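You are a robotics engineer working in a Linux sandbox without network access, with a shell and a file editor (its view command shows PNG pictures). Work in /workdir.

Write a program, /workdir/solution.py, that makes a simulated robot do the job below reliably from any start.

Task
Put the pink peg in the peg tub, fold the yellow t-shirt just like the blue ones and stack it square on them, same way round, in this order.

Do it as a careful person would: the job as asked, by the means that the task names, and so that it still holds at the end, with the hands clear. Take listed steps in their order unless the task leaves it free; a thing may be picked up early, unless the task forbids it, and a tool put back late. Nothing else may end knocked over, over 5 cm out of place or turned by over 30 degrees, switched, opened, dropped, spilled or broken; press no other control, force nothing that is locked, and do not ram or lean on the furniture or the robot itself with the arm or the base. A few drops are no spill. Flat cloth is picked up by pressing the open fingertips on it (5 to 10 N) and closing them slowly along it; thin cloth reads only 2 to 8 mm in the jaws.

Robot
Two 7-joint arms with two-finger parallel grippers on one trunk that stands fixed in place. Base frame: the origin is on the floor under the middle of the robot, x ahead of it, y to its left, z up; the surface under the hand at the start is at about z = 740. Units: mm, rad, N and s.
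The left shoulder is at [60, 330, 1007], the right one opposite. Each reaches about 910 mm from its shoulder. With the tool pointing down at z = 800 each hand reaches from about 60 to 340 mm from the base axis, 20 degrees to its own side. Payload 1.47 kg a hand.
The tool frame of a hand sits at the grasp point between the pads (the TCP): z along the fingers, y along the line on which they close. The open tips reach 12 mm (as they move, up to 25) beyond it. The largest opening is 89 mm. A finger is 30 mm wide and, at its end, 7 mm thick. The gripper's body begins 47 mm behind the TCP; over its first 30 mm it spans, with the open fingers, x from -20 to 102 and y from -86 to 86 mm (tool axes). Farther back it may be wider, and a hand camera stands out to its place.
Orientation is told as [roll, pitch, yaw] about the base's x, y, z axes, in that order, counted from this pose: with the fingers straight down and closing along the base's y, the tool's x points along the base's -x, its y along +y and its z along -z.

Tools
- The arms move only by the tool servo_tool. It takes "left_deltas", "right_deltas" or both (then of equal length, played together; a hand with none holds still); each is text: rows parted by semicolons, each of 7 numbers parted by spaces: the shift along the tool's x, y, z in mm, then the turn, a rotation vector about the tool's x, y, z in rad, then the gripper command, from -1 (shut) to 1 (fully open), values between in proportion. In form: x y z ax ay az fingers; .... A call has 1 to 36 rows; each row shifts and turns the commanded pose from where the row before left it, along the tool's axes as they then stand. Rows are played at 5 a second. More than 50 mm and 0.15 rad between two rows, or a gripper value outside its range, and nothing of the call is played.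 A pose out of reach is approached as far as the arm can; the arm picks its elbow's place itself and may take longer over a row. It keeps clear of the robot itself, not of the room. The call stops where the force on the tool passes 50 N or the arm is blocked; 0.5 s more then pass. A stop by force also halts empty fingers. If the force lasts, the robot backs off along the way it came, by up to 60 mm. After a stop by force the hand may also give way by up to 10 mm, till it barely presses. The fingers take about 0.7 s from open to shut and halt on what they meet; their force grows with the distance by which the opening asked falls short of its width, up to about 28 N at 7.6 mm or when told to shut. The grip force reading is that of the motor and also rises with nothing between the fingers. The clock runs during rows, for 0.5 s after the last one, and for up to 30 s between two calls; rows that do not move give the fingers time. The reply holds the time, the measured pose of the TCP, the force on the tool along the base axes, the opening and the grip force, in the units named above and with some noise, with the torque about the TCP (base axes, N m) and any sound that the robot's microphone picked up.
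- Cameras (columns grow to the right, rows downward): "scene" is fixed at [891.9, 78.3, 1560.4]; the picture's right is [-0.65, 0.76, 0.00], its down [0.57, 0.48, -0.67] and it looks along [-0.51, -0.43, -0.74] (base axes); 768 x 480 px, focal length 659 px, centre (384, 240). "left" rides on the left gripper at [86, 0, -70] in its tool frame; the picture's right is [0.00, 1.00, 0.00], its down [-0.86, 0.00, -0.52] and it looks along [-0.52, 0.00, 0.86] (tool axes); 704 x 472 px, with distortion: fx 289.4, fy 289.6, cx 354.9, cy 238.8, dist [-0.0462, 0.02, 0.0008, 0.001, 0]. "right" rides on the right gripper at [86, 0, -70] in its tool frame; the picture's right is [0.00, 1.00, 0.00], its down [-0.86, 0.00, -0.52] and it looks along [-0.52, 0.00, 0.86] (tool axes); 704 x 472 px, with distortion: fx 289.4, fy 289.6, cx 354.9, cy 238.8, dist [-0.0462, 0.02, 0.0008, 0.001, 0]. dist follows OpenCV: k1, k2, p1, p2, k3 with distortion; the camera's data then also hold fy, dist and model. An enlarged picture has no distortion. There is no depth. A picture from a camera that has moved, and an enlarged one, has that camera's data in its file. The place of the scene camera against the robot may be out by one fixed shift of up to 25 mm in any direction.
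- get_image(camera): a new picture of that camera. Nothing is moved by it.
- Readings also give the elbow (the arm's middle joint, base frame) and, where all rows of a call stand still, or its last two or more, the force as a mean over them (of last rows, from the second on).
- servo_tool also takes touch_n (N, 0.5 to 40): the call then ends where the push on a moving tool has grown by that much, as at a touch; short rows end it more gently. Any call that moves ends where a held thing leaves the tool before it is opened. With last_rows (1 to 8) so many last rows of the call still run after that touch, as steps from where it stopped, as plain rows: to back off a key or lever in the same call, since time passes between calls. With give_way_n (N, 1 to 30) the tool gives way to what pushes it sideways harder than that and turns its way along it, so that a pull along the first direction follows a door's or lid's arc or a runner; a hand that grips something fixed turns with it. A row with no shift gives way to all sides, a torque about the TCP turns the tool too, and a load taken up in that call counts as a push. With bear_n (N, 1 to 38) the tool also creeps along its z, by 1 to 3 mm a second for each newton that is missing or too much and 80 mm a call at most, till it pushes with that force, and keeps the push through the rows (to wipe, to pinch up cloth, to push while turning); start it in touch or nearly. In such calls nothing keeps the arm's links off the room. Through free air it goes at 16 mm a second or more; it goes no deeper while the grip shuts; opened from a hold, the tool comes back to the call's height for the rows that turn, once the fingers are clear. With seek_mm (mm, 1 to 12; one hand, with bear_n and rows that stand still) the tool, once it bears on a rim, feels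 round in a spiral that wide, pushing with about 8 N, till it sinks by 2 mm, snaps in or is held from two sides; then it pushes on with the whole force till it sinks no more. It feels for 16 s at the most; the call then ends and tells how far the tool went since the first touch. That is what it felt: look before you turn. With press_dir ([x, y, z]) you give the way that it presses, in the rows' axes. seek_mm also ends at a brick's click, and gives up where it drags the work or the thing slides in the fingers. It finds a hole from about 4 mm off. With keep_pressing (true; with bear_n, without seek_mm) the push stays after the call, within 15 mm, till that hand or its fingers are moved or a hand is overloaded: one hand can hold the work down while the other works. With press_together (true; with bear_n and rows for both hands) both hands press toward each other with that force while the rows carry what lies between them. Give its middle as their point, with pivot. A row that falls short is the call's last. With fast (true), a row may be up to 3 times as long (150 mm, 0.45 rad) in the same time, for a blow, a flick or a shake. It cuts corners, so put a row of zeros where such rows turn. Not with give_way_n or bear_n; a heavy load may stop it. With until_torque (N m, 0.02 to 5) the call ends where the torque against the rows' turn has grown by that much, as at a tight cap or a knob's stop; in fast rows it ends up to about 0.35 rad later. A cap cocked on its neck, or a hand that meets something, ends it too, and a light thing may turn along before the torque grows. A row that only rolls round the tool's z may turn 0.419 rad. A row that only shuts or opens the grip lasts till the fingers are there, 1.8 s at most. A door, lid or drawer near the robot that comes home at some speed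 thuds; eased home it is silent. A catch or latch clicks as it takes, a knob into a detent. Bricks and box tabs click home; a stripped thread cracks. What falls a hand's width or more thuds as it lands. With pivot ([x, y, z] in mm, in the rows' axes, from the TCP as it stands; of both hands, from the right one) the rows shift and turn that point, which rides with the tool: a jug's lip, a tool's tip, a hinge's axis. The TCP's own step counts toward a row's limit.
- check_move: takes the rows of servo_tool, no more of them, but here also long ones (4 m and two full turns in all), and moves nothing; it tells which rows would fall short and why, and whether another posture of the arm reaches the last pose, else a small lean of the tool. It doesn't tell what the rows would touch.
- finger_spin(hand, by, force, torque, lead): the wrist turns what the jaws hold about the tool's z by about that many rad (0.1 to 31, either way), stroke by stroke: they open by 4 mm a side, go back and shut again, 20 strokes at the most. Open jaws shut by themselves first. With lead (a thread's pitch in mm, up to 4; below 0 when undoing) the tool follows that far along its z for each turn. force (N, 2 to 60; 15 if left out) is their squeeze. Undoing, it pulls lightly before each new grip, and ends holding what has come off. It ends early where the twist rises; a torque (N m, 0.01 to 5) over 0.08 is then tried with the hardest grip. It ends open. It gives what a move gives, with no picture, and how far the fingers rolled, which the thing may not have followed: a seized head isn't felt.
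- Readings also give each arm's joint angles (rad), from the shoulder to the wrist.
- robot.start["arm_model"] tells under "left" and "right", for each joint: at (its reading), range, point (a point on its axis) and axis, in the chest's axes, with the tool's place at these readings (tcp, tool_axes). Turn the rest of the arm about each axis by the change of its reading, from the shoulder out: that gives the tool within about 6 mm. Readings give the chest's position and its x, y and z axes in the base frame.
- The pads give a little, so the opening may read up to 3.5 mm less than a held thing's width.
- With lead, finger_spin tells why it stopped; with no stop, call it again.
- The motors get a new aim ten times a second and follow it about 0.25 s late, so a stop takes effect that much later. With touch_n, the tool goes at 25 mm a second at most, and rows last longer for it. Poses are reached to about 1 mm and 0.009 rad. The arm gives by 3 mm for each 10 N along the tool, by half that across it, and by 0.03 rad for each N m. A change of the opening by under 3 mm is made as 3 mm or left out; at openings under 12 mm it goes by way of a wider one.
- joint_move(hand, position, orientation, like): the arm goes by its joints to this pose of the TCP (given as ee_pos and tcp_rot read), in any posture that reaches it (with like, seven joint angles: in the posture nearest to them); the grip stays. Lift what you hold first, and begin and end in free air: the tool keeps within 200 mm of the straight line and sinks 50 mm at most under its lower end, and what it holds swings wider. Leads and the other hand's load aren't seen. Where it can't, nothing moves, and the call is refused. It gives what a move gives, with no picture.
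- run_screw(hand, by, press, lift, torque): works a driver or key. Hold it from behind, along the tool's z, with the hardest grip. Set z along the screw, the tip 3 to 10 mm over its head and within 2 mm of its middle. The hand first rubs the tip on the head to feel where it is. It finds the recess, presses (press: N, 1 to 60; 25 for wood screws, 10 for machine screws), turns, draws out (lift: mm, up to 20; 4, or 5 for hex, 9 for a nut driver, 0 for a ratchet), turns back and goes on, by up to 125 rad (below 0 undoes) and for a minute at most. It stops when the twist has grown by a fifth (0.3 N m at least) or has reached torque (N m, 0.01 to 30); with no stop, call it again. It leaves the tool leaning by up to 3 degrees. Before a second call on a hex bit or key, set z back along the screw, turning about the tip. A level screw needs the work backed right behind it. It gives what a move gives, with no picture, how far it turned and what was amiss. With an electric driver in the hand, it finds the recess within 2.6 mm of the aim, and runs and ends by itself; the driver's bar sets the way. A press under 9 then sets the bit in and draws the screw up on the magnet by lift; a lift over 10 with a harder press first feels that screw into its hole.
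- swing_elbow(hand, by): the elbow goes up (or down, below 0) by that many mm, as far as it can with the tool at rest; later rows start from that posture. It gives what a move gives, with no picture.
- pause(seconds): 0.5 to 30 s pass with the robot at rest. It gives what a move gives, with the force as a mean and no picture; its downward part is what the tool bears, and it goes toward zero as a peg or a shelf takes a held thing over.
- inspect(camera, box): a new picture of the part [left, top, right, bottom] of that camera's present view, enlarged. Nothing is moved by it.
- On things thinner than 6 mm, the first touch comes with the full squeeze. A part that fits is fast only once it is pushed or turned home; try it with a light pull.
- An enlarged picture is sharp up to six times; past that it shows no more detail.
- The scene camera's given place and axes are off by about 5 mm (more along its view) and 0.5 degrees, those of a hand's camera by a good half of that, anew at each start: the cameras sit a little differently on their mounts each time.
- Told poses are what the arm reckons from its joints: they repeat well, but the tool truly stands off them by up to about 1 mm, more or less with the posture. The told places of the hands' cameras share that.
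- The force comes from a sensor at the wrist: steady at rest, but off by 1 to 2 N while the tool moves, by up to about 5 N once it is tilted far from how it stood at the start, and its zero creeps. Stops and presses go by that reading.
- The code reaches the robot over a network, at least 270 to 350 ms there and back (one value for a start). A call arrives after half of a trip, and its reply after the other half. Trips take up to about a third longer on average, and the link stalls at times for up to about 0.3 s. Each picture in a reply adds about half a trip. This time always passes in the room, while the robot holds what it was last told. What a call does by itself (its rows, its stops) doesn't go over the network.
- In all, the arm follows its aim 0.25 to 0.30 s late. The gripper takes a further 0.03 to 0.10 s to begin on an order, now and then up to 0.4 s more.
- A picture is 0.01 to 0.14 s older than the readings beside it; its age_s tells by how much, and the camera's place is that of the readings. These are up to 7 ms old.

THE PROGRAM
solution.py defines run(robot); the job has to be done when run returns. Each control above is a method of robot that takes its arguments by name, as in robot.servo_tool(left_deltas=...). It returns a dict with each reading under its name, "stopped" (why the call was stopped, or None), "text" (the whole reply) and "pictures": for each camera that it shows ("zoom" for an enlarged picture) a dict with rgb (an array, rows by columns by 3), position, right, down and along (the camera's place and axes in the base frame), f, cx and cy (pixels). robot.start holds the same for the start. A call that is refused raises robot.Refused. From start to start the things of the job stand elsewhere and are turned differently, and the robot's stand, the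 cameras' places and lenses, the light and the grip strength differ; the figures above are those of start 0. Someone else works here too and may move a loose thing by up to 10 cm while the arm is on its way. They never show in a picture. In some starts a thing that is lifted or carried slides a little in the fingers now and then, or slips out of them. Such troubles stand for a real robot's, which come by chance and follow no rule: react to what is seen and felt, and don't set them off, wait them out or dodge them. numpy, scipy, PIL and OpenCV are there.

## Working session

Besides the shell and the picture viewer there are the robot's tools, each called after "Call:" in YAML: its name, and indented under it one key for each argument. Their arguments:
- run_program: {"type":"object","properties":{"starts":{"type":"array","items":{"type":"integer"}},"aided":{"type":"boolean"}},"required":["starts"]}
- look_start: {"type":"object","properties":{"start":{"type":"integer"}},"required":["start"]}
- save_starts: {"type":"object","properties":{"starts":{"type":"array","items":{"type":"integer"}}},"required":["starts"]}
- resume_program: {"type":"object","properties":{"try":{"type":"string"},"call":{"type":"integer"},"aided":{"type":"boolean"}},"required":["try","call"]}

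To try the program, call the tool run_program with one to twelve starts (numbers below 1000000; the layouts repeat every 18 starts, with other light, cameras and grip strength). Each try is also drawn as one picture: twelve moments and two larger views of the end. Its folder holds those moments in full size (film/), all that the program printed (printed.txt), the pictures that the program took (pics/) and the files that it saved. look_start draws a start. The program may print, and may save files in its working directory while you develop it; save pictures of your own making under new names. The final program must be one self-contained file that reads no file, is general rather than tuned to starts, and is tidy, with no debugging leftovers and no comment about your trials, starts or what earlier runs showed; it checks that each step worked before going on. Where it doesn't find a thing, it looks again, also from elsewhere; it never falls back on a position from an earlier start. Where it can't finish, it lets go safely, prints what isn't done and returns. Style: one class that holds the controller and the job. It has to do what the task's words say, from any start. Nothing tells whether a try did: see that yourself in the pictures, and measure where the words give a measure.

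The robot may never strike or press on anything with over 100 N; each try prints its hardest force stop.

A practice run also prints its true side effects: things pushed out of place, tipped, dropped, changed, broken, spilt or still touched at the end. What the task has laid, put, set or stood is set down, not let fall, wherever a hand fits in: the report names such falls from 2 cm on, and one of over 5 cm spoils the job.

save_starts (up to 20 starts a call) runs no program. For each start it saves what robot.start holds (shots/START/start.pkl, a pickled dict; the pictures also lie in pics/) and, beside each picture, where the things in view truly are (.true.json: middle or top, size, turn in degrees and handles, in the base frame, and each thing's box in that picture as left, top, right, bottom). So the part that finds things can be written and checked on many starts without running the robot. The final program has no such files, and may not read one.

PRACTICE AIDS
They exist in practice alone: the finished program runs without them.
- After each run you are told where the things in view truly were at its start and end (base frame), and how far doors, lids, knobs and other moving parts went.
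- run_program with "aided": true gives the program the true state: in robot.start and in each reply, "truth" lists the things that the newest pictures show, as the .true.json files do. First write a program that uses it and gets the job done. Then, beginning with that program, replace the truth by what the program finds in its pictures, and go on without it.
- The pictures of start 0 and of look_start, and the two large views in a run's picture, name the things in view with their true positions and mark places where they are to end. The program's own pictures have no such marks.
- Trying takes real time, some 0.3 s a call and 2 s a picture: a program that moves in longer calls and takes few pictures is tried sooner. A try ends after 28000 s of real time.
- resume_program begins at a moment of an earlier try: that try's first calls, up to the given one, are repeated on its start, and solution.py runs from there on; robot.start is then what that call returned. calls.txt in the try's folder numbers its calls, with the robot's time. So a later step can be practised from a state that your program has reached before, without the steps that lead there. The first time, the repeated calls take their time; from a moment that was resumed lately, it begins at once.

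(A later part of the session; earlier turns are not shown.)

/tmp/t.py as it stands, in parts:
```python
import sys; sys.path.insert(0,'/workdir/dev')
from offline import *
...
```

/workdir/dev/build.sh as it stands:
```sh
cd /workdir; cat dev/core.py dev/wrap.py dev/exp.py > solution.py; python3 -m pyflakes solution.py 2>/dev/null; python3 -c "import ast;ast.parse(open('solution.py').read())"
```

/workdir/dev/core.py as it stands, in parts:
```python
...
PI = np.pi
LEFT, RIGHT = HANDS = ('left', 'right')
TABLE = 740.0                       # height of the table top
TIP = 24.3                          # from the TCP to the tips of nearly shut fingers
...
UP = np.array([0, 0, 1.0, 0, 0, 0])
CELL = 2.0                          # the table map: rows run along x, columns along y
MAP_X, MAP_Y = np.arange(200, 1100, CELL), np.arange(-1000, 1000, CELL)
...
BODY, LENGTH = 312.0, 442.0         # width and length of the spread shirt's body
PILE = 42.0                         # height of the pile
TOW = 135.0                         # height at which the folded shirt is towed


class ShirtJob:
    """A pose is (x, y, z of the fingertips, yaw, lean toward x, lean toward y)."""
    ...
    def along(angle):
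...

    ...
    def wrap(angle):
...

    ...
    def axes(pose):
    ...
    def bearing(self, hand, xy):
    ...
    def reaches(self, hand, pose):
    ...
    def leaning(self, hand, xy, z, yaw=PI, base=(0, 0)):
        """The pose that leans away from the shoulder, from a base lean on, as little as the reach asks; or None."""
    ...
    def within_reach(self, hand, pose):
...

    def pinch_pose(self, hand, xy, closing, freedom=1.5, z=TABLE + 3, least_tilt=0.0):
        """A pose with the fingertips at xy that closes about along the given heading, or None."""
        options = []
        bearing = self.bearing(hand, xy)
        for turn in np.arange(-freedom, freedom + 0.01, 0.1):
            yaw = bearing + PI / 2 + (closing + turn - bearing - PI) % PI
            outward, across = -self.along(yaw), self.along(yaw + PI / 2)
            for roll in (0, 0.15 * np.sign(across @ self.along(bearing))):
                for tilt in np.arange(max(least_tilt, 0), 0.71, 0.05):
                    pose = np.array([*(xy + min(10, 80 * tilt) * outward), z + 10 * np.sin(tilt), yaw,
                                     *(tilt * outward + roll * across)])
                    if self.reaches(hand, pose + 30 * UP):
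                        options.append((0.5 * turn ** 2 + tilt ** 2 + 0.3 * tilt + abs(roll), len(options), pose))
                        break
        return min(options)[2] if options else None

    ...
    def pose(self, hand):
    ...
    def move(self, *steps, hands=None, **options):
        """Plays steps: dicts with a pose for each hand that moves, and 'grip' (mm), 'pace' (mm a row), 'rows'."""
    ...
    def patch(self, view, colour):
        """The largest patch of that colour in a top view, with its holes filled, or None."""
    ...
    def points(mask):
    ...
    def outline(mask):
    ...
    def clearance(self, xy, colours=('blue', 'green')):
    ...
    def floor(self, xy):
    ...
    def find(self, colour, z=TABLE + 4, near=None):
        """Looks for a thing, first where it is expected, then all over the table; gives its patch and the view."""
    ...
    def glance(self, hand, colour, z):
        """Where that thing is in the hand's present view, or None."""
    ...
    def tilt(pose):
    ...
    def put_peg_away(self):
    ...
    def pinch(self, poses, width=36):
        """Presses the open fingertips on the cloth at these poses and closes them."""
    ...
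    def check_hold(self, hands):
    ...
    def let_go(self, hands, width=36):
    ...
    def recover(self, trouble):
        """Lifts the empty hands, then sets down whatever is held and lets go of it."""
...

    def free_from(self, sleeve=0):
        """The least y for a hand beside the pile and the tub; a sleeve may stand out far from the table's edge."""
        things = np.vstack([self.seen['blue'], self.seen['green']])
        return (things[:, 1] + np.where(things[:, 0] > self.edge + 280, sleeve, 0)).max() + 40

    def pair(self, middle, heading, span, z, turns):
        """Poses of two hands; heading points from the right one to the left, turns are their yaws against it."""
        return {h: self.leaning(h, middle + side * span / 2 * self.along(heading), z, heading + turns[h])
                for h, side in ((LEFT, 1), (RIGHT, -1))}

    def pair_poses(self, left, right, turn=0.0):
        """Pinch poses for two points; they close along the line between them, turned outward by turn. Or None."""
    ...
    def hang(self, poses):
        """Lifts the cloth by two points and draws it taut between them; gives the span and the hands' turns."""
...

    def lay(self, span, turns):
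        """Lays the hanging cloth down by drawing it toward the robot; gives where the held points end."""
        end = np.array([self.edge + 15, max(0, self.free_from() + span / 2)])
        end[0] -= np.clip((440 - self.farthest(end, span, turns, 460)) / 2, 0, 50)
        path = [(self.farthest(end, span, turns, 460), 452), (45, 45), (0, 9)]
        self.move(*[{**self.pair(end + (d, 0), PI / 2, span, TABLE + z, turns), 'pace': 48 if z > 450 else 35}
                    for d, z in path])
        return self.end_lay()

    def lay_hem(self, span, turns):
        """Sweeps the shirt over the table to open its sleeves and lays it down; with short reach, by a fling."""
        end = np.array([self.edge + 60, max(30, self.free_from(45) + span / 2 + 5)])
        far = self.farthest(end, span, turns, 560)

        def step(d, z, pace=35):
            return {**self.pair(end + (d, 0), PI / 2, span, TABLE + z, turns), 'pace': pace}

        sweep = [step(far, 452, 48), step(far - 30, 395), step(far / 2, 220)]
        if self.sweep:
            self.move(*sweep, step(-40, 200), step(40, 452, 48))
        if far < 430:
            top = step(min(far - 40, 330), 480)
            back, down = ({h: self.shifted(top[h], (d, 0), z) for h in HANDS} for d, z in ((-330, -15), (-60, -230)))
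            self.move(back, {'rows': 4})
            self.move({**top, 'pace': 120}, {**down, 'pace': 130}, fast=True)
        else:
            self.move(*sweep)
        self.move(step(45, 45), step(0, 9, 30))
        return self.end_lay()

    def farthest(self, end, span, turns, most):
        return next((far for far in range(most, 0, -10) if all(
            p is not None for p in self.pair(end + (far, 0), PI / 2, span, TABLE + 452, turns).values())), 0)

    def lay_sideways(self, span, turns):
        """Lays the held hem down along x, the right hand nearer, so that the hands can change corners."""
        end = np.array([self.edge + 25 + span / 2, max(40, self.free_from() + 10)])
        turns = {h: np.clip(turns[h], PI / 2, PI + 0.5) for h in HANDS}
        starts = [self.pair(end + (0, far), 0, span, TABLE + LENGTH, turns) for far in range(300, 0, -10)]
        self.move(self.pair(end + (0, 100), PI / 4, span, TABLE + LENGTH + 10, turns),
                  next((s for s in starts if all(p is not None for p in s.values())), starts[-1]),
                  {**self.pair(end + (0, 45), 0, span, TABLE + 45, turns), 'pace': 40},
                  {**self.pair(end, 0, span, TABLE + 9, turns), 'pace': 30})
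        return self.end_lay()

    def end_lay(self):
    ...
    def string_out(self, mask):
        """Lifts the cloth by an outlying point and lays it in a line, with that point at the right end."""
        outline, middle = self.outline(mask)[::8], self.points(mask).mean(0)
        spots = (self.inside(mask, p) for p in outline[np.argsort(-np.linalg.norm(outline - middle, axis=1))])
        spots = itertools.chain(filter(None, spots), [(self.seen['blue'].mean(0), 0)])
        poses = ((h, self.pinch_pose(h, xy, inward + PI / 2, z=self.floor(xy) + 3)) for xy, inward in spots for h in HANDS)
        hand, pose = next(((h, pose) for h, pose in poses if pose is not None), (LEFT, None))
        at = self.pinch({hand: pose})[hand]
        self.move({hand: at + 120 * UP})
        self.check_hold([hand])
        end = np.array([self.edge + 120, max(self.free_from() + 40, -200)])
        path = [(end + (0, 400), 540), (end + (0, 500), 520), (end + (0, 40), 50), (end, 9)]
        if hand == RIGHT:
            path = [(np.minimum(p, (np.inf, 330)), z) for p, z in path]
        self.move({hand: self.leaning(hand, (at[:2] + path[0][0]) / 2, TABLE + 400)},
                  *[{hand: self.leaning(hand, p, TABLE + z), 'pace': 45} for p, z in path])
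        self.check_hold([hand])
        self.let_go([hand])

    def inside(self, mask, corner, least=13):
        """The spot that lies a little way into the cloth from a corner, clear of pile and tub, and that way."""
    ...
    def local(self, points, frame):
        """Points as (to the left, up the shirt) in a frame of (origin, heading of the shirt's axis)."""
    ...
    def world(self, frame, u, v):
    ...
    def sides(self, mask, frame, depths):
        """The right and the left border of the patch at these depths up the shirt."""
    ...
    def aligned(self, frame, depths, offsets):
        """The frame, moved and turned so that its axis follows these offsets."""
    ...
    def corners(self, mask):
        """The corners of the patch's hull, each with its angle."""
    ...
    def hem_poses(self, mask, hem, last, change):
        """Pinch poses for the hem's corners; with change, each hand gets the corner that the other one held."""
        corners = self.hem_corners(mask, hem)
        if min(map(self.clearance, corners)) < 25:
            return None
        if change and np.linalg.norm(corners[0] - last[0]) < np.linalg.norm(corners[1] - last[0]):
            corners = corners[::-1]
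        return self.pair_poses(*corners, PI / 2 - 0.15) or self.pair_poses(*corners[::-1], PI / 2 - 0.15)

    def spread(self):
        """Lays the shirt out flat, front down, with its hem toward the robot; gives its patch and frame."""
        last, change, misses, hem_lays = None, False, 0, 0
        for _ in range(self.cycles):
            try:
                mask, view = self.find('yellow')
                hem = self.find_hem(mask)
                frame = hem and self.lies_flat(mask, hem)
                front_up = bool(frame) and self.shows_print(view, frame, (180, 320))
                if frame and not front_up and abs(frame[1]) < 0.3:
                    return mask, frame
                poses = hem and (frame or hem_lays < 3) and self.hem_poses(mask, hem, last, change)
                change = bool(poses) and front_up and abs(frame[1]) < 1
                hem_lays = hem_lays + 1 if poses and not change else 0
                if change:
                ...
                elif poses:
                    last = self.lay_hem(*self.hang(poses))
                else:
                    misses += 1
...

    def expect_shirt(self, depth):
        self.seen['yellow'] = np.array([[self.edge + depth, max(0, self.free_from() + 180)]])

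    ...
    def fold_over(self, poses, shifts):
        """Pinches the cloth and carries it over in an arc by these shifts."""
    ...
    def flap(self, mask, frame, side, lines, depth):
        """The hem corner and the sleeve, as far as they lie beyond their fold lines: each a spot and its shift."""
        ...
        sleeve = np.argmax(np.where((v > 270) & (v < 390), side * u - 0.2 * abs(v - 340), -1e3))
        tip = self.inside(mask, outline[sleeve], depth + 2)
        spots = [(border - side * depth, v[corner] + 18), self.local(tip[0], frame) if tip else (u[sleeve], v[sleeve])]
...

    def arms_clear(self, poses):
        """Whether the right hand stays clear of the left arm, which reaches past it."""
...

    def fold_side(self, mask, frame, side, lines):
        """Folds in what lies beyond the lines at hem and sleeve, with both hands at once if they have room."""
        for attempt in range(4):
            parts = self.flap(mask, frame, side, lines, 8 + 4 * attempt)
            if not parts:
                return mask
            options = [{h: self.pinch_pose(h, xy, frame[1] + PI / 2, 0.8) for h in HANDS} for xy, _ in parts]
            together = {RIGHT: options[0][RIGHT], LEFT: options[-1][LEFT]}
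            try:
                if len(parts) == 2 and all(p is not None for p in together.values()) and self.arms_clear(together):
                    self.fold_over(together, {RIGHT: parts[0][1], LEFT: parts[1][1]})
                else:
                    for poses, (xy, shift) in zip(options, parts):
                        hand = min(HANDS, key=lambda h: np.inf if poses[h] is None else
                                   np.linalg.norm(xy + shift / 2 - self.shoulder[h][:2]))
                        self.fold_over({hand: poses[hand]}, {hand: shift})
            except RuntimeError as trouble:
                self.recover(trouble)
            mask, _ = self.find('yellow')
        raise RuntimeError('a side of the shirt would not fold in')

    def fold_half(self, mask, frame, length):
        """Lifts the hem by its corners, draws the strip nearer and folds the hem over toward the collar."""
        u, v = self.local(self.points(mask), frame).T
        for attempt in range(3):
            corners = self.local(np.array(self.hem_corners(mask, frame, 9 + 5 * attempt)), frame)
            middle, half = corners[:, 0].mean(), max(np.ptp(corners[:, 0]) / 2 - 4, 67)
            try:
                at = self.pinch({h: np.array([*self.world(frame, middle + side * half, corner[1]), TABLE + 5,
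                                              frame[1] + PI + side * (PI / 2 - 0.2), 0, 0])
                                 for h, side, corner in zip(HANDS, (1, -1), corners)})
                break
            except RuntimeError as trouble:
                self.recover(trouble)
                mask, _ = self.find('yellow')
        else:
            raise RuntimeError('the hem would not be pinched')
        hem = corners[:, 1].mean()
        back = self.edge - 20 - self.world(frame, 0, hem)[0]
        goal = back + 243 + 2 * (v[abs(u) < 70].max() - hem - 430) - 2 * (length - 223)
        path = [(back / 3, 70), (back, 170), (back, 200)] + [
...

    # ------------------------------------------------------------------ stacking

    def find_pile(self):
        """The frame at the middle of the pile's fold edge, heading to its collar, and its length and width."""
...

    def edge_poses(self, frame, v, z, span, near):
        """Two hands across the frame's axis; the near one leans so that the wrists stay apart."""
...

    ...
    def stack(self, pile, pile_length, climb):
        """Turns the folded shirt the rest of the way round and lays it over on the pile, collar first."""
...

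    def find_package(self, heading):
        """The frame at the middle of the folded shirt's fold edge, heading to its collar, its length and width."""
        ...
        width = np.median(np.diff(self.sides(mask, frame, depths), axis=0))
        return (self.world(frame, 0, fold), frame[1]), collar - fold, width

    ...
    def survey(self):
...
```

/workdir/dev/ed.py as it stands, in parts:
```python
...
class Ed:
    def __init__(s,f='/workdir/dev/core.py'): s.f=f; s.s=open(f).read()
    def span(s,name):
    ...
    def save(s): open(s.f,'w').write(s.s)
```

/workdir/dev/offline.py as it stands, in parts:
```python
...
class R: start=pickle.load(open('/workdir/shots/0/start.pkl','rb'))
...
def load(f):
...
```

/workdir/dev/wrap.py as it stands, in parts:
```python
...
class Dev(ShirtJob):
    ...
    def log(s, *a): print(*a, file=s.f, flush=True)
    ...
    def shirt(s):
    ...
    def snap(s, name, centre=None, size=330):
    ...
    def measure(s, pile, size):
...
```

```bash
cd /workdir; cp dev/core.py dev/core_023.py; cp dev/exp.py dev/exp_023.py; cat dev/ed.py dev/offline.py; cat > /tmp/e1.py <<'EOF'
import sys,re; sys.path.insert(0,'/workdir/dev')
s=open('/workdir/dev/core.py').read()
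def between(a,b,new):
    global s
    i=s.index(a); j=s.index(b,i); s=s[:i]+new+s[j:]
def rep(a,b):
    global s
    assert s.count(a)==1,(a,s.count(a)); s=s.replace(a,b)
rep("TOW = 135.0                         # height at which the folded shirt is towed\n","")
rep('''    def pinch_pose(self''','''    def lifted_clear(self, pose, floor):
        """The pose, raised as far as the gripper's body needs to stay off the floor."""
        body = np.array([(x, y, -47 - TIP) for x in (-20, 102) for y in (-70, 70)]) @ self.axes(pose)[2]
        return pose + max(floor + 6 - pose[2] - body.min(), 0) * UP

    def carried(self, poses, place, height, turn=0.0):
        """Two poses moved as one: their middle goes to place, and they are raised and turned."""
        middle = np.mean([p[:2] for p in poses.values()], 0)
        spin = np.stack([self.along(turn), self.along(turn + PI / 2)], 1)
        return {h: np.array([*(place + spin @ (p[:2] - middle)), p[2] + height, p[3] + turn, *(spin @ p[4:])])
                for h, p in poses.items()}

    def pinch_pose(self''')
between('    def free_from(self','    def pair(self','''    def free_from(self):
        """The least y for a hand beside the pile and the tub."""
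        return max(self.seen[colour][:, 1].max() for colour in ('blue', 'green')) + 40

''')
between('    def lay(self, span','    def lay_sideways','''    def lay(self, span, turns):
        """Lays the hanging cloth down by drawing it toward the robot; gives where the held points end."""
        end = np.array([self.edge + 15, max(0, self.free_from() + span / 2)])
        end[0] -= np.clip((440 - self.farthest(end, span, turns)) / 2, 0, 50)
        path = [(self.farthest(end, span, turns), 452), (45, 45), (0, 9)]
        self.move(*[{**self.pair(end + (d, 0), PI / 2, span, TABLE + z, turns), 'pace': 48 if z > 450 else 35}
                    for d, z in path])
        return self.end_lay()

    def farthest(self, end, span, turns):
        return next((far for far in range(460, 0, -10) if all(
            p is not None for p in self.pair(end + (far, 0), PI / 2, span, TABLE + 452, turns).values())), 0)

    def shirt_place(self):
        """The frame at the collar of the spread shirt, heading to its hem; askew if the hem is out of reach."""
        for heading in np.arange(0, -0.31, -0.05):
            frame = (np.array([self.edge + 5 - 70 * heading, max(0, self.free_from() + 230)]), heading)
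            corner, middle = self.world(frame, -BODY / 2, LENGTH), self.world(frame, 0, LENGTH)
            distances = [np.linalg.norm(corner - self.shoulder[RIGHT][:2]),
                         min(np.linalg.norm(middle - self.shoulder[h][:2]) for h in HANDS)]
            if max(distances) < 850 or self.clearance(corner) < 70:
                break
        return frame

    def lay_away(self, span, turns):
        """Draws the shirt by its hem over the table's edge, away from the robot, till the collar is on the table."""
        frame = self.shirt_place()
        steps = []
        for d, z in [(-45, 452), (-45, 365), (110, 300), (300, 130), (395, 50), (LENGTH - 7, 9)]:
            poses = self.pair(self.world(frame, 0, d), frame[1] + PI / 2, span, TABLE + z, turns)
            steps.append({h: self.lifted_clear(self.within_reach(h, poses[h]), TABLE) for h in HANDS})
        self.move(steps[0], {'rows': 3}, *[{**step, 'pace': 30} for step in steps[1:]])
        return self.end_lay()

''')
rep('''with that point at the right end."""''','''with that point at the left end."""''')
between('''        end = np.array([self.edge + 120, max(self.free_from() + 40, -200)])''','''        if hand == RIGHT:
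            path''','''        start = np.array([self.edge + 120, max(self.free_from() + 20, -240)])
        path = [(start + (0, 100), 540), (start, 520), (start + (0, 440), 50), (start + (0, 480), 9)]
''')
rep('''        return self.pair_poses(*corners, PI / 2 - 0.15) or self.pair_poses(*corners[::-1], PI / 2 - 0.15)
''','''        options = (self.pair_poses(*pair, turn) for pair in (corners, corners[::-1]) for turn in (PI / 2 - 0.15, 0))
        return next(filter(None, options), None)
''')
rep("front down, with its hem toward the robot;","front down, with its collar toward the robot;")
rep('''                if frame and not front_up and abs(frame[1]) < 0.3:
''','''                lengthwise = bool(frame) and abs(self.wrap(frame[1] - PI)) < 0.5
                if lengthwise and not front_up and -30 < self.world(frame, 0, LENGTH)[0] - self.edge < 90:
''')
rep("change = bool(poses) and front_up and abs(frame[1]) < 1","change = bool(poses) and front_up and lengthwise")
rep("last = self.lay_hem(*self.hang(poses))","last = self.lay_away(*self.hang(poses))")
rep("max(0, self.free_from() + 180)]])","max(0, self.free_from() + 200)]])")
rep("tip = self.inside(mask, outline[sleeve], depth + 2)","tip = self.inside(mask, outline[sleeve], depth + 7)")
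between('    def arms_clear','    # ------------------------------------------------------------------ stacking','''    def fold_side(self, mask, frame, side, lines):
        """Folds in what lies beyond the lines at the hem and at the sleeve; gives the new patch."""
        for attempt in range(5):
            parts = self.flap(mask, frame, side, lines, 8 + 3 * attempt)
            if not parts:
                return mask
            try:
                for xy, shift in parts:
                    poses = {h: self.pinch_pose(h, xy, frame[1] + PI / 2, 0.8) for h in HANDS}
                    hand = min(HANDS, key=lambda h: np.inf if poses[h] is None else
                               np.linalg.norm(xy + shift / 2 - self.shoulder[h][:2]))
                    self.fold_over({hand: poses[hand]}, {hand: shift})
            except RuntimeError as trouble:
                self.recover(trouble)
            mask, _ = self.find('yellow')
        raise RuntimeError('a side of the shirt would not fold in')

    def side_by_side(self, spots, heading, goal):
        """Pinch poses for two spots that close along heading; a hand that is short of reach for the way leans in."""
        poses = {h: np.array([*spot, TABLE + 5, heading + PI + side * (PI / 2 - 0.1), 0, 0])
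                 for h, side, spot in zip(HANDS, (1, -1), spots)}
        there = self.carried(poses, goal, 30)
        short = [h for h in HANDS if not (self.reaches(h, poses[h] + 30 * UP) and self.reaches(h, there[h]))]
        for hand in short:
            poses[hand] = self.pinch_pose(hand, poses[hand][:2], heading, 0.6, least_tilt=0.35 + 0.1 * len(short))
        return poses

    def end_of(self, mask, frame, u):
        """How far the patch reaches along the frame's axis, that far to its left."""
        across, up = self.local(self.points(mask), frame).T
        return up[abs(across - u) < 4].max(initial=0)

    def pinch_shoulders(self, mask, frame):
        """Pinches both shoulders of the strip, each with its flap."""
        for attempt in range(3):
            right, left = self.sides(mask, frame, [self.end_of(mask, frame, 0) - 55])[:, 0]
            middle, half = (left + right) / 2, max((left - right) / 2 - 17, 66)
            spots = [self.world(frame, u, self.end_of(mask, frame, u) - self.nip - 5 * attempt)
                     for u in (middle - half, middle + half)]
            try:
                return self.pinch(self.side_by_side(spots, self.wrap(frame[1] + PI), self.world(frame, 0, 190)), 40)
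            except RuntimeError as trouble:
                self.recover(trouble)
                mask, _ = self.find('yellow')
        raise RuntimeError('the shoulders would not be pinched')

    def fold_half(self, mask, frame):
        """Lifts the strip by its shoulders, which draws the hem nearer, and lays the shoulders over on the hem."""
        at = self.pinch_shoulders(mask, frame)
        heading = self.wrap(frame[1] + PI)
        start = (at[LEFT][:2] + at[RIGHT][:2]) / 2
        top = start + (self.edge - 20 - start[0]) * self.along(heading)
        self.move(*[{**self.carried(at, start + t * (top - start), z), 'pace': 30}
                    for t, z in ((0.3, 70), (1, 170), (1, 200))], {'rows': 2})
        self.check_hold(HANDS)
        self.snap('raised')
        if self.glance(LEFT, 'yellow', TABLE + 6) is None:
            raise RuntimeError('the hem is not to be seen')
        u, v = self.local(self.seen['yellow'], (top, heading)).T
        hem = np.percentile(v[abs(u) < 70], 99.5)
        middle = np.percentile(u[v > hem - 50], (2, 98)).mean()
        self.log('  HEM', top, hem, middle, self.world((top, heading), middle, hem), self.shirt())

        def step(d, z, pace):
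            poses = self.carried(at, self.world((top, heading), middle * min(d / hem, 1), d), z)
            return {**poses, 'pace': pace}

        self.move(*[step((hem - self.short) * np.sin(a), self.drop + (200 - self.drop) * np.cos(a), 30)
                    for a in np.linspace(0, PI / 2, 7)[1:]])
        self.check_hold(HANDS)
        self.snap('over')
        if self.wipe:
            self.move({'grip': 44}, step(hem + 40, self.drop - 4, 12))
        self.let_go(HANDS, 44)
        self.seen['yellow'] = self.world((top, heading), 0, hem - 110)[None]
        return heading

    def fold(self, mask, frame, size):
        """Folds the flat shirt to the pile's size, less what its creases will settle by; gives its heading."""
        half = size[1] / 2 - 7
        mask = self.fold_side(mask, frame, 1, (half, half))
        depths = np.arange(30, 221, 10)
        frame = self.aligned(frame, depths, self.sides(mask, frame, depths)[0] + BODY / 2)
        crease = self.sides(mask, frame, [30, 50, 70, 300, 320, 340])[1].reshape(2, 3).mean(1)
        mask = self.fold_side(mask, frame, -1, np.clip((crease - half) / 2, -10, 10) - half)
        depths = np.arange(30, 361, 10)
        return self.fold_half(mask, self.aligned(frame, depths, self.sides(mask, frame, depths).mean(0)))

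''')
between('    def edge_poses','    def find_package','''    def stack(self, heading):
        """Lifts the folded shirt by its collar end, through all its layers, and lays it on the pile."""
        frame, length, width = self.find_package(heading)
        pile, size = self.find_pile()
        held = 200 - self.inset
        spots = [self.world(frame, side * max(width / 2 - 24, 64), held) for side in (1, -1)]
        goal = held + (size[0] - length) / 2
        at = self.pinch(self.side_by_side(spots, frame[1], self.world(pile, 0, goal)), 40)
        offset = self.local((at[LEFT][:2] + at[RIGHT][:2]) / 2, frame)[0]

        def step(place, v, z, pace):
            poses = self.carried(at, self.world(place, offset, v), z, place[1] - frame[1])
            return {**{h: self.within_reach(h, poses[h]) for h in HANDS}, 'pace': pace}

        high = held + PILE + 35
        self.move(step(frame, held - 10, 50, 25), step(frame, 70, held - 30, 30), step(frame, 30, high, 30))
        self.check_hold(HANDS)
        self.snap('lift')
        self.move(step(pile, -15, high, 30), {'rows': 5}, step(pile, -5, PILE + held - 15, 25),
                  step(pile, goal - 55, PILE + 62, 25), step(pile, goal - 6, PILE + 22, 20), step(pile, goal, PILE + 6, 10))
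        self.check_hold(HANDS)
        self.snap('down')
        self.let_go(HANDS, 40)
        return pile, size

''')
rep("        return (self.world(frame, 0, fold), frame[1]), collar - fold, width","        self.log('  PACKAGE', self.world(frame, 0, fold).round(), round(frame[1], 2), collar - fold, width)\n        return (self.world(frame, 0, fold), frame[1]), collar - fold, width")
open('/workdir/dev/core.py','w').write(s)
EOF
python3 /tmp/e1.py && cat > dev/exp.py <<'EOF'
STARTS = [55, 57, 59, 60, 61, 62, 64, 65, 69, 70, 58, 63]
class Exp(Dev):
    cycles = 8
def run(robot):
    s = Exp(robot); k = STARTS.index(s.start)
    s.wipe, s.drop = [(1, 24), (0, 22), (1, 14)][k % 3]; s.inset = [14, 28][k % 2]; s.nip = [9, 14][k // 2 % 2]; s.short = 10
    s.log('VARIANT wipe', s.wipe, s.drop, 'inset', s.inset, 'nip', s.nip)
    try:
        s.survey()
        pile, size = s.find_pile(); s.log('PILE', pile, size)
        s.log('PEG', s.put_peg_away())
        try:
            flat = s.spread(); s.log('FLAT', s.n, flat and flat[1])
            heading = s.fold(*flat, size); s.log('FOLDED', s.n)
            s.measure(*s.stack(heading))
        except RuntimeError as e:
            s.recover(e)
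    except Exception:
        s.log('CRASH', traceback.format_exc())
EOF
sh dev/build.sh; cat /tmp/t.py | head -40
```

```text
import re
class Ed:
    def __init__(s,f='/workdir/dev/core.py'): s.f=f; s.s=open(f).read()
    def span(s,name):
        m=re.search(r'    def %s\(.*?(?=\n    def |\n    @static|\n    # -----|\n\ndef |\Z)'%name,s.s,re.S); assert m,name
        return m.start(),m.end()
    def rep(s,name,new):
        a,b=s.span(name); s.s=s.s[:a]+(new.strip('\n')+'\n' if new.strip() else '')+s.s[b+(0 if new.strip() else 1):]
    def sub(s,a,b,n=1):
        assert s.s.count(a)==n or n==0 and a in s.s,(a,s.s.count(a)); s.s=s.s.replace(a,b)
    def save(s): open(s.f,'w').write(s.s)
import cv2,json,numpy as np,sys,pickle,glob
sys.path.insert(0,'/workdir/dev'); import core; from core import *
class R: start=pickle.load(open('/workdir/shots/0/start.pkl','rb'))
J=ShirtJob(R())
def pic(f):
    d=json.load(open(f.replace('.png','.json'))); d['rgb']=cv2.imread(f)[...,::-1].copy()
    d.setdefault('dist',[0]*5); d.setdefault('fy',d['f']); return d
def load(f):
    d=pickle.load(open(f,'rb')); d['view']=cv2.imdecode(d['view'],1); return d
import sys; sys.path.insert(0,'/workdir/dev')
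from offline import *
import re,time
J.gap=108
for st in (18,19,22,23,25,26,33,34,31,29):
    L=open(f'/workdir/runs/014_start{st}/log.txt').read(); a,b=L.split('\nFLAT')
    names=re.findall(r'v(\d+)_yellow.png',a)[-1:]+re.findall(r'v(\d+)_yellow.png',b)[:2]
    d=load(f'/workdir/runs/014_start{st}/v{names[0]}.pkl'); J.edge=d['edge']
    tr=json.load(open(glob.glob(f'/workdir/shots/{st%18}/pics/*scene.true.json')[0]))['things']
    for c,n in (('blue','folded blue t-shirt'),('green','peg tub')):
        t=next(t for t in tr if t['name']==n); sx,sy=(229,189) if c=='blue' else (90,125)
        J.seen[c]=np.array([(t['centre'][0]+x,t['centre'][1]+y) for x in np.arange(-sx/2,sx/2,2) for y in np.arange(-sy/2,sy/2,2)])
    m=J.patch(d['view'],'yellow'); hem=J.find_hem(m); fr=J.lies_flat(m,hem)
    out=[]
    for side in (-1,1):
        parts=J.flap(m,fr,side,(side*84,side*84),8)
        o=[{h:J.pinch_pose(h,xy,fr[1]+PI/2,0.8) for h in HANDS} for xy,_ in parts]
        tg={RIGHT:o[0][RIGHT],LEFT:o[-1][LEFT]}
        ok=all(p is not None for p in tg.values())
        g=None
        if ok:
            w={h:J.backed(tg[h],271)[:2] for h in HANDS}; g=J.local(w[RIGHT],(J.shoulder[LEFT][:2],J.bearing(LEFT,w[LEFT])))[0].round()
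        out.append(([(J.local(p,fr).round().tolist(),round(s[1])) for p,s in parts],g))
    t=time.time(); hp=J.hem_poses(m,hem,None,False); fp=J.far_pair(m,None); print(st,out,bool(hp),bool(fp),round(time.time()-t,1))
```

```bash
cd /workdir; python3 - <<'EOF'
import json,glob
print(glob.glob('shots/*')[:40])
t=json.load(open(glob.glob('shots/0/pics/*scene.true.json')[0])); print(type(t), str(t)[:900])
EOF
```

```text
['shots/3', 'shots/108', 'shots/102', 'shots/106', 'shots/8', 'shots/5', 'shots/17', 'shots/113', 'shots/9', 'shots/2', 'shots/11', 'shots/13', 'shots/112', 'shots/6', 'shots/14', 'shots/119', 'shots/109', 'shots/100', 'shots/104', 'shots/105', 'shots/117', 'shots/118', 'shots/103', 'shots/111', 'shots/7', 'shots/0', 'shots/116', 'shots/115', 'shots/110', 'shots/10', 'shots/15', 'shots/12', 'shots/107', 'shots/16', 'shots/114', 'shots/4', 'shots/101', 'shots/1']
<class 'dict'> {'time_s': 0.0, 'things': [{'name': 'pink peg', 'centre': [682.0, -441.0, 748.0], 'size': [74.0, 18.0, 16.0], 'yaw': 118.0, 'tilt': 0, 'foot_top_z': [740.0, 756.0], 'box': [177, 342, 231, 364]}, {'name': 'tee peg tub', 'top': [665.0, -595.0, 744.0], 'size': [119.0, 84.0], 'yaw': -90.0}, {'name': 'yellow t-shirt', 'centre': [528.0, -135.0, 774.0], 'corners': [[477.0, -231.0, 749.0], [613.0, -196.0, 742.0], [498.0, -11.0, 745.0], [437.0, -75.0, 753.0]], 'top_z': 860.0, 'own_corners': [[465.0, -108.0, 742.0], [516.0, -130.0, 741.0], [518.0, -232.0, 741.0], [505.0, -36.0, 745.0]], 'lies_open': 0.21, 'neck': [610.0, -175.0, 742.0], 'box': [361, 342, 537, 475]}, {'name': 'folded blue t-shirt', 'centre': [484.0, -549.0, 771.0], 'size': [189.0, 229.0, 21.0], 'yaw': -88.0, 'tilt': 0, 'foot_top_z': [761.0, 782.0], 'box': [176, 172, 336, 292]}, {'name': 'folded blue t-shirt', 'centre': [482.0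, -545
```

```bash
cd /workdir; cat > dev/mock.py <<'EOF'
import sys; sys.path.insert(0,'/workdir/dev')
from offline import *
import traceback
PILES={0:(484,-549),1:(483,-333),3:(482,-207),4:(483,-433),5:(533,-183),6:(533,-83),7:(542,-285),8:(583,-283),10:(561,-300),11:(483,-133),15:(531,23),16:(482,-33)}
EDGE={5:375,6:375,7:375,15:375,8:425}
class M(ShirtJob):
    wipe=1; drop=24; inset=14; nip=9; short=10
    def __init__(s,lay):
        super().__init__(R()); s.at={h:ShirtJob.pose(s,h) for h in HANDS}; s.edge=EDGE.get(lay,325)+8; s.out=[]
        c=np.array(PILES[lay],float); s.pile=(c-(111,0),0.02)
        s.seen['blue']=s.points(s.poly(s.pile,[(-91,0),(91,0),(91,222),(-91,222)]))
        s.seen['green']=s.points(s.poly(s.pile,[(-122,252),(-2,252),(-2,336),(-122,336)]))
    def poly(s,fr,pts):
        m=np.zeros((len(MAP_X),len(MAP_Y)),np.uint8)
        q=np.array([(s.world(fr,*p)-(MAP_X[0],MAP_Y[0]))/CELL for p in pts])[:,::-1].round().astype(np.int32)
        return cv2.fillPoly(m,[q],1)
    def pose(s,h): return s.at[h].copy()
    def log(s,*a): pass
    def snap(s,*a): pass
    def shirt(s): pass
    def check_hold(s,h): pass
    def swing(s,h,p): s.at[h]=s.within_reach(h,p)
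    def move(s,*steps,**k):
        for st in steps:
            for h in HANDS:
                if h in st:
                    p=s.at[h]=s.within_reach(h,st[h]); s.worst[h]=max(s.worst[h],s.tilt(p) if p[2]<860 else 0)
                    s.low=max(s.low,(s.lifted_clear(p,s.floor(p[:2]))-p)[2])
    def tell(s,name):
        s.out.append('%s %.2f/%.2f low%.0f'%(name,s.worst[LEFT],s.worst[RIGHT],s.low)); s.worst=dict.fromkeys(HANDS,0); s.low=0
    worst=None; low=0
    def glance(s,h,c,z):
        mid=(s.at[LEFT][:2]+s.at[RIGHT][:2])/2; s.seen[c]=s.points(s.poly((mid,s.head),[(-90,0),(90,0),(90,255),(-90,255)])); return 1
    def find(s,c,*a,**k): return s.mask,None
    def find_pile(s): return s.pile,(222,182)
if __name__=='__main__':
  for lay in PILES:
    s=M(lay); s.worst=dict.fromkeys(HANDS,0)
    try:
        pl=s.shirt_place(); s.head=pl[1]; s.out.append('y%.0f th%.2f'%(pl[0][1],pl[1]))
        s.lay_away(290,{LEFT:0.1,RIGHT:PI-0.1}) if lay%2 else s.lay_away(290,{LEFT:PI-0.1,RIGHT:0.1}); s.tell('lay')
        fr=(s.world(pl,0,LENGTH),pl[1]+PI)
        half=[(156,0),(156,270),(200,250),(245,345),(155,405),(55,430),(50,442)]
        m=s.poly(fr,half+[(-u,v) for u,v in half[::-1]])
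        for side in (1,-1):
            for xy,shift in s.flap(m,fr,side,(side*84,)*2,8):
                poses={h:s.pinch_pose(h,xy,fr[1]+PI/2,0.8) for h in HANDS}
                hand=min(HANDS,key=lambda h:np.inf if poses[h] is None else np.linalg.norm(xy+shift/2-s.shoulder[h][:2]))
                s.fold_over({hand:poses[hand]},{hand:shift})
        s.tell('sides')
        half=[(90,0),(90,418),(55,430),(50,442)]
        m=s.poly(fr,half+[(-u,v) for u,v in half[::-1]])
        hd=s.fold_half(m,fr); s.tell('half')
        s.mask=s.poly((s.seen['yellow'][0],hd),[(-92,-110),(92,-110),(92,110),(-92,110)])
        s.stack(hd); s.tell('stack')
    except Exception as e: s.out.append('FAIL '+traceback.format_exc().split('\n')[-2]+' in '+traceback.extract_tb(e.__traceback__)[1].name)
    print(lay,' | '.join(s.out))
EOF
python3 dev/mock.py
```

```text
0 y0 th0.00 | lay 0.15/0.15 low0 | sides 0.25/0.25 low0 | half 0.00/0.00 low0 | FAIL RuntimeError: a pose is out of the left arm's reach in stack
1 y32 th0.00 | lay 0.10/0.15 low0 | sides 0.20/0.29 low0 | half 0.00/0.00 low0 | stack 0.45/0.00 low0
3 y158 th0.00 | lay 0.05/0.35 low0 | sides 0.30/0.00 low0 | half 0.00/0.00 low0 | stack 0.00/0.00 low0
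4 y0 th0.00 | lay 0.15/0.15 low0 | sides 0.25/0.25 low0 | half 0.00/0.00 low0 | stack 0.77/0.00 low0
5 y182 th0.00 | lay 0.25/0.65 low0 | sides 0.50/0.00 low0 | half 0.00/0.45 low0 | stack 0.00/0.00 low0
6 y282 th-0.15 | lay 0.35/0.65 low0 | sides 0.35/0.00 low0 | half 0.00/0.45 low0 | stack 0.00/0.45 low0
7 y80 th0.00 | lay 0.25/0.40 low0 | sides 0.35/0.69 low0 | half 0.00/0.00 low0 | stack 0.45/0.00 low0
8 y82 th-0.30 | FAIL RuntimeError: a pose is out of the left arm's reach in lay_away
10 y66 th0.00 | lay 0.10/0.20 low0 | sides 0.15/0.39 low0 | half 0.00/0.00 low0 | stack 0.53/0.00 low0
11 y232 th0.00 | lay 0.05/0.50 low0 | sides 0.20/0.00 low0 | half 0.00/0.45 low0 | stack 0.00/0.00 low0
15 y388 th-0.30 | lay 0.45/0.65 low0 | sides 0.45/0.00 low0 | half 0.00/0.50 low0 | stack 0.00/0.45 low0
16 y332 th-0.10 | lay 0.15/0.65 low0 | sides 0.15/0.00 low0 | half 0.00/0.45 low0 | stack 0.00/0.45 low0
```

```bash
cd /workdir; cat > /tmp/e2.py <<'EOF'
import sys; sys.path.insert(0,'/workdir/dev')
from ed import Ed
e=Ed()
e.rep('shirt_place','''
    def shirt_place(self):
        """The frame at the collar of the spread shirt, heading to its hem; askew if that brings the hem in reach."""
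        options = []
        for heading in np.arange(0, -0.31, -0.05):
            frame = (np.array([self.edge + 5 - 70 * heading, max(0, self.free_from() + 230)]), heading)
            corners = {h: self.world(frame, side * BODY / 2, LENGTH) for h, side in ((LEFT, 1), (RIGHT, -1))}
            distance = max(np.linalg.norm(corners[h] - self.shoulder[h][:2]) for h in HANDS)
            if heading == 0 or self.clearance(corners[RIGHT]) > 55:
                options.append((max(distance, 850), -heading, frame))
        return min(options)[2]
''')
e.save()
EOF
python3 /tmp/e2.py; python3 dev/mock.py; sh dev/build.sh
```

```text
0 y0 th0.00 | lay 0.15/0.15 low0 | sides 0.25/0.25 low0 | half 0.00/0.00 low0 | FAIL RuntimeError: a pose is out of the left arm's reach in stack
1 y32 th0.00 | lay 0.10/0.15 low0 | sides 0.20/0.29 low0 | half 0.00/0.00 low0 | stack 0.45/0.00 low0
3 y158 th0.00 | lay 0.05/0.35 low0 | sides 0.30/0.00 low0 | half 0.00/0.00 low0 | stack 0.00/0.00 low0
4 y0 th0.00 | lay 0.15/0.15 low0 | sides 0.25/0.25 low0 | half 0.00/0.00 low0 | stack 0.77/0.00 low0
5 y182 th0.00 | lay 0.25/0.65 low0 | sides 0.50/0.00 low0 | half 0.00/0.45 low0 | stack 0.00/0.00 low0
6 y282 th-0.15 | lay 0.35/0.65 low0 | sides 0.35/0.00 low0 | half 0.00/0.45 low0 | stack 0.00/0.45 low0
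7 y80 th0.00 | lay 0.25/0.40 low0 | sides 0.35/0.69 low0 | half 0.00/0.00 low0 | stack 0.45/0.00 low0
8 y82 th-0.05 | lay 0.55/0.65 low0 | FAIL RuntimeError: a pose is out of the right arm's reach in fold_over
10 y66 th0.00 | lay 0.10/0.20 low0 | sides 0.15/0.39 low0 | half 0.00/0.00 low0 | stack 0.53/0.00 low0
11 y232 th0.00 | lay 0.05/0.50 low0 | sides 0.20/0.00 low0 | half 0.00/0.45 low0 | stack 0.00/0.00 low0
15 y388 th-0.30 | lay 0.45/0.65 low0 | sides 0.45/0.00 low0 | half 0.00/0.50 low0 | stack 0.00/0.45 low0
16 y332 th-0.10 | lay 0.15/0.65 low0 | sides 0.15/0.00 low0 | half 0.00/0.45 low0 | stack 0.00/0.45 low0
```

```bash
cd /workdir; cat > /tmp/e2.py <<'EOF'
import sys; sys.path.insert(0,'/workdir/dev')
from ed import Ed
e=Ed()
e.rep('within_reach','''
    def within_reach(self, hand, pose):
        """The pose itself, or one that leans more or falls a little short of it."""
        if pose is not None and self.reaches(hand, pose):
            return pose
        for short in [] if pose is None else range(0, 26, 5):
            xy = pose[:2] - short * self.along(self.bearing(hand, pose))
            nearer = self.leaning(hand, xy, pose[2], pose[3], pose[4:])
            if nearer is not None and (self.tilt(nearer) < 1 or short == 25):
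                return nearer
        raise RuntimeError(f'a pose is out of the {hand} arm\\'s reach')
''')
e.save()
EOF
python3 /tmp/e2.py; python3 dev/mock.py; sh dev/build.sh
```

```text
0 y0 th0.00 | lay 0.15/0.15 low0 | sides 0.25/0.25 low0 | half 0.00/0.00 low0 | FAIL RuntimeError: a pose is out of the left arm's reach in stack
1 y32 th0.00 | lay 0.10/0.15 low0 | sides 0.20/0.29 low0 | half 0.00/0.00 low0 | stack 0.45/0.00 low0
3 y158 th0.00 | lay 0.05/0.35 low0 | sides 0.30/0.00 low0 | half 0.00/0.00 low0 | stack 0.00/0.00 low0
4 y0 th0.00 | lay 0.15/0.15 low0 | sides 0.25/0.25 low0 | half 0.00/0.00 low0 | stack 0.77/0.00 low0
5 y182 th0.00 | lay 0.25/0.65 low0 | sides 0.50/0.00 low0 | half 0.00/0.45 low0 | stack 0.00/0.00 low0
6 y282 th-0.15 | lay 0.35/0.65 low0 | sides 0.35/0.00 low0 | half 0.00/0.45 low0 | stack 0.00/0.45 low0
7 y80 th0.00 | lay 0.25/0.40 low0 | sides 0.35/0.69 low0 | half 0.00/0.00 low0 | stack 0.45/0.00 low0
8 y82 th-0.05 | lay 0.55/0.65 low0 | sides 0.65/0.99 low0 | half 0.00/0.45 low0 | stack 0.56/0.00 low0
10 y66 th0.00 | lay 0.10/0.20 low0 | sides 0.15/0.39 low0 | half 0.00/0.00 low0 | stack 0.53/0.00 low0
11 y232 th0.00 | lay 0.05/0.50 low0 | sides 0.20/0.00 low0 | half 0.00/0.45 low0 | stack 0.00/0.00 low0
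15 y388 th-0.30 | lay 0.45/0.65 low0 | sides 0.45/0.00 low0 | half 0.00/0.50 low0 | stack 0.00/0.45 low0
16 y332 th-0.10 | lay 0.15/0.65 low0 | sides 0.15/0.00 low0 | half 0.00/0.45 low0 | stack 0.00/0.45 low0
```

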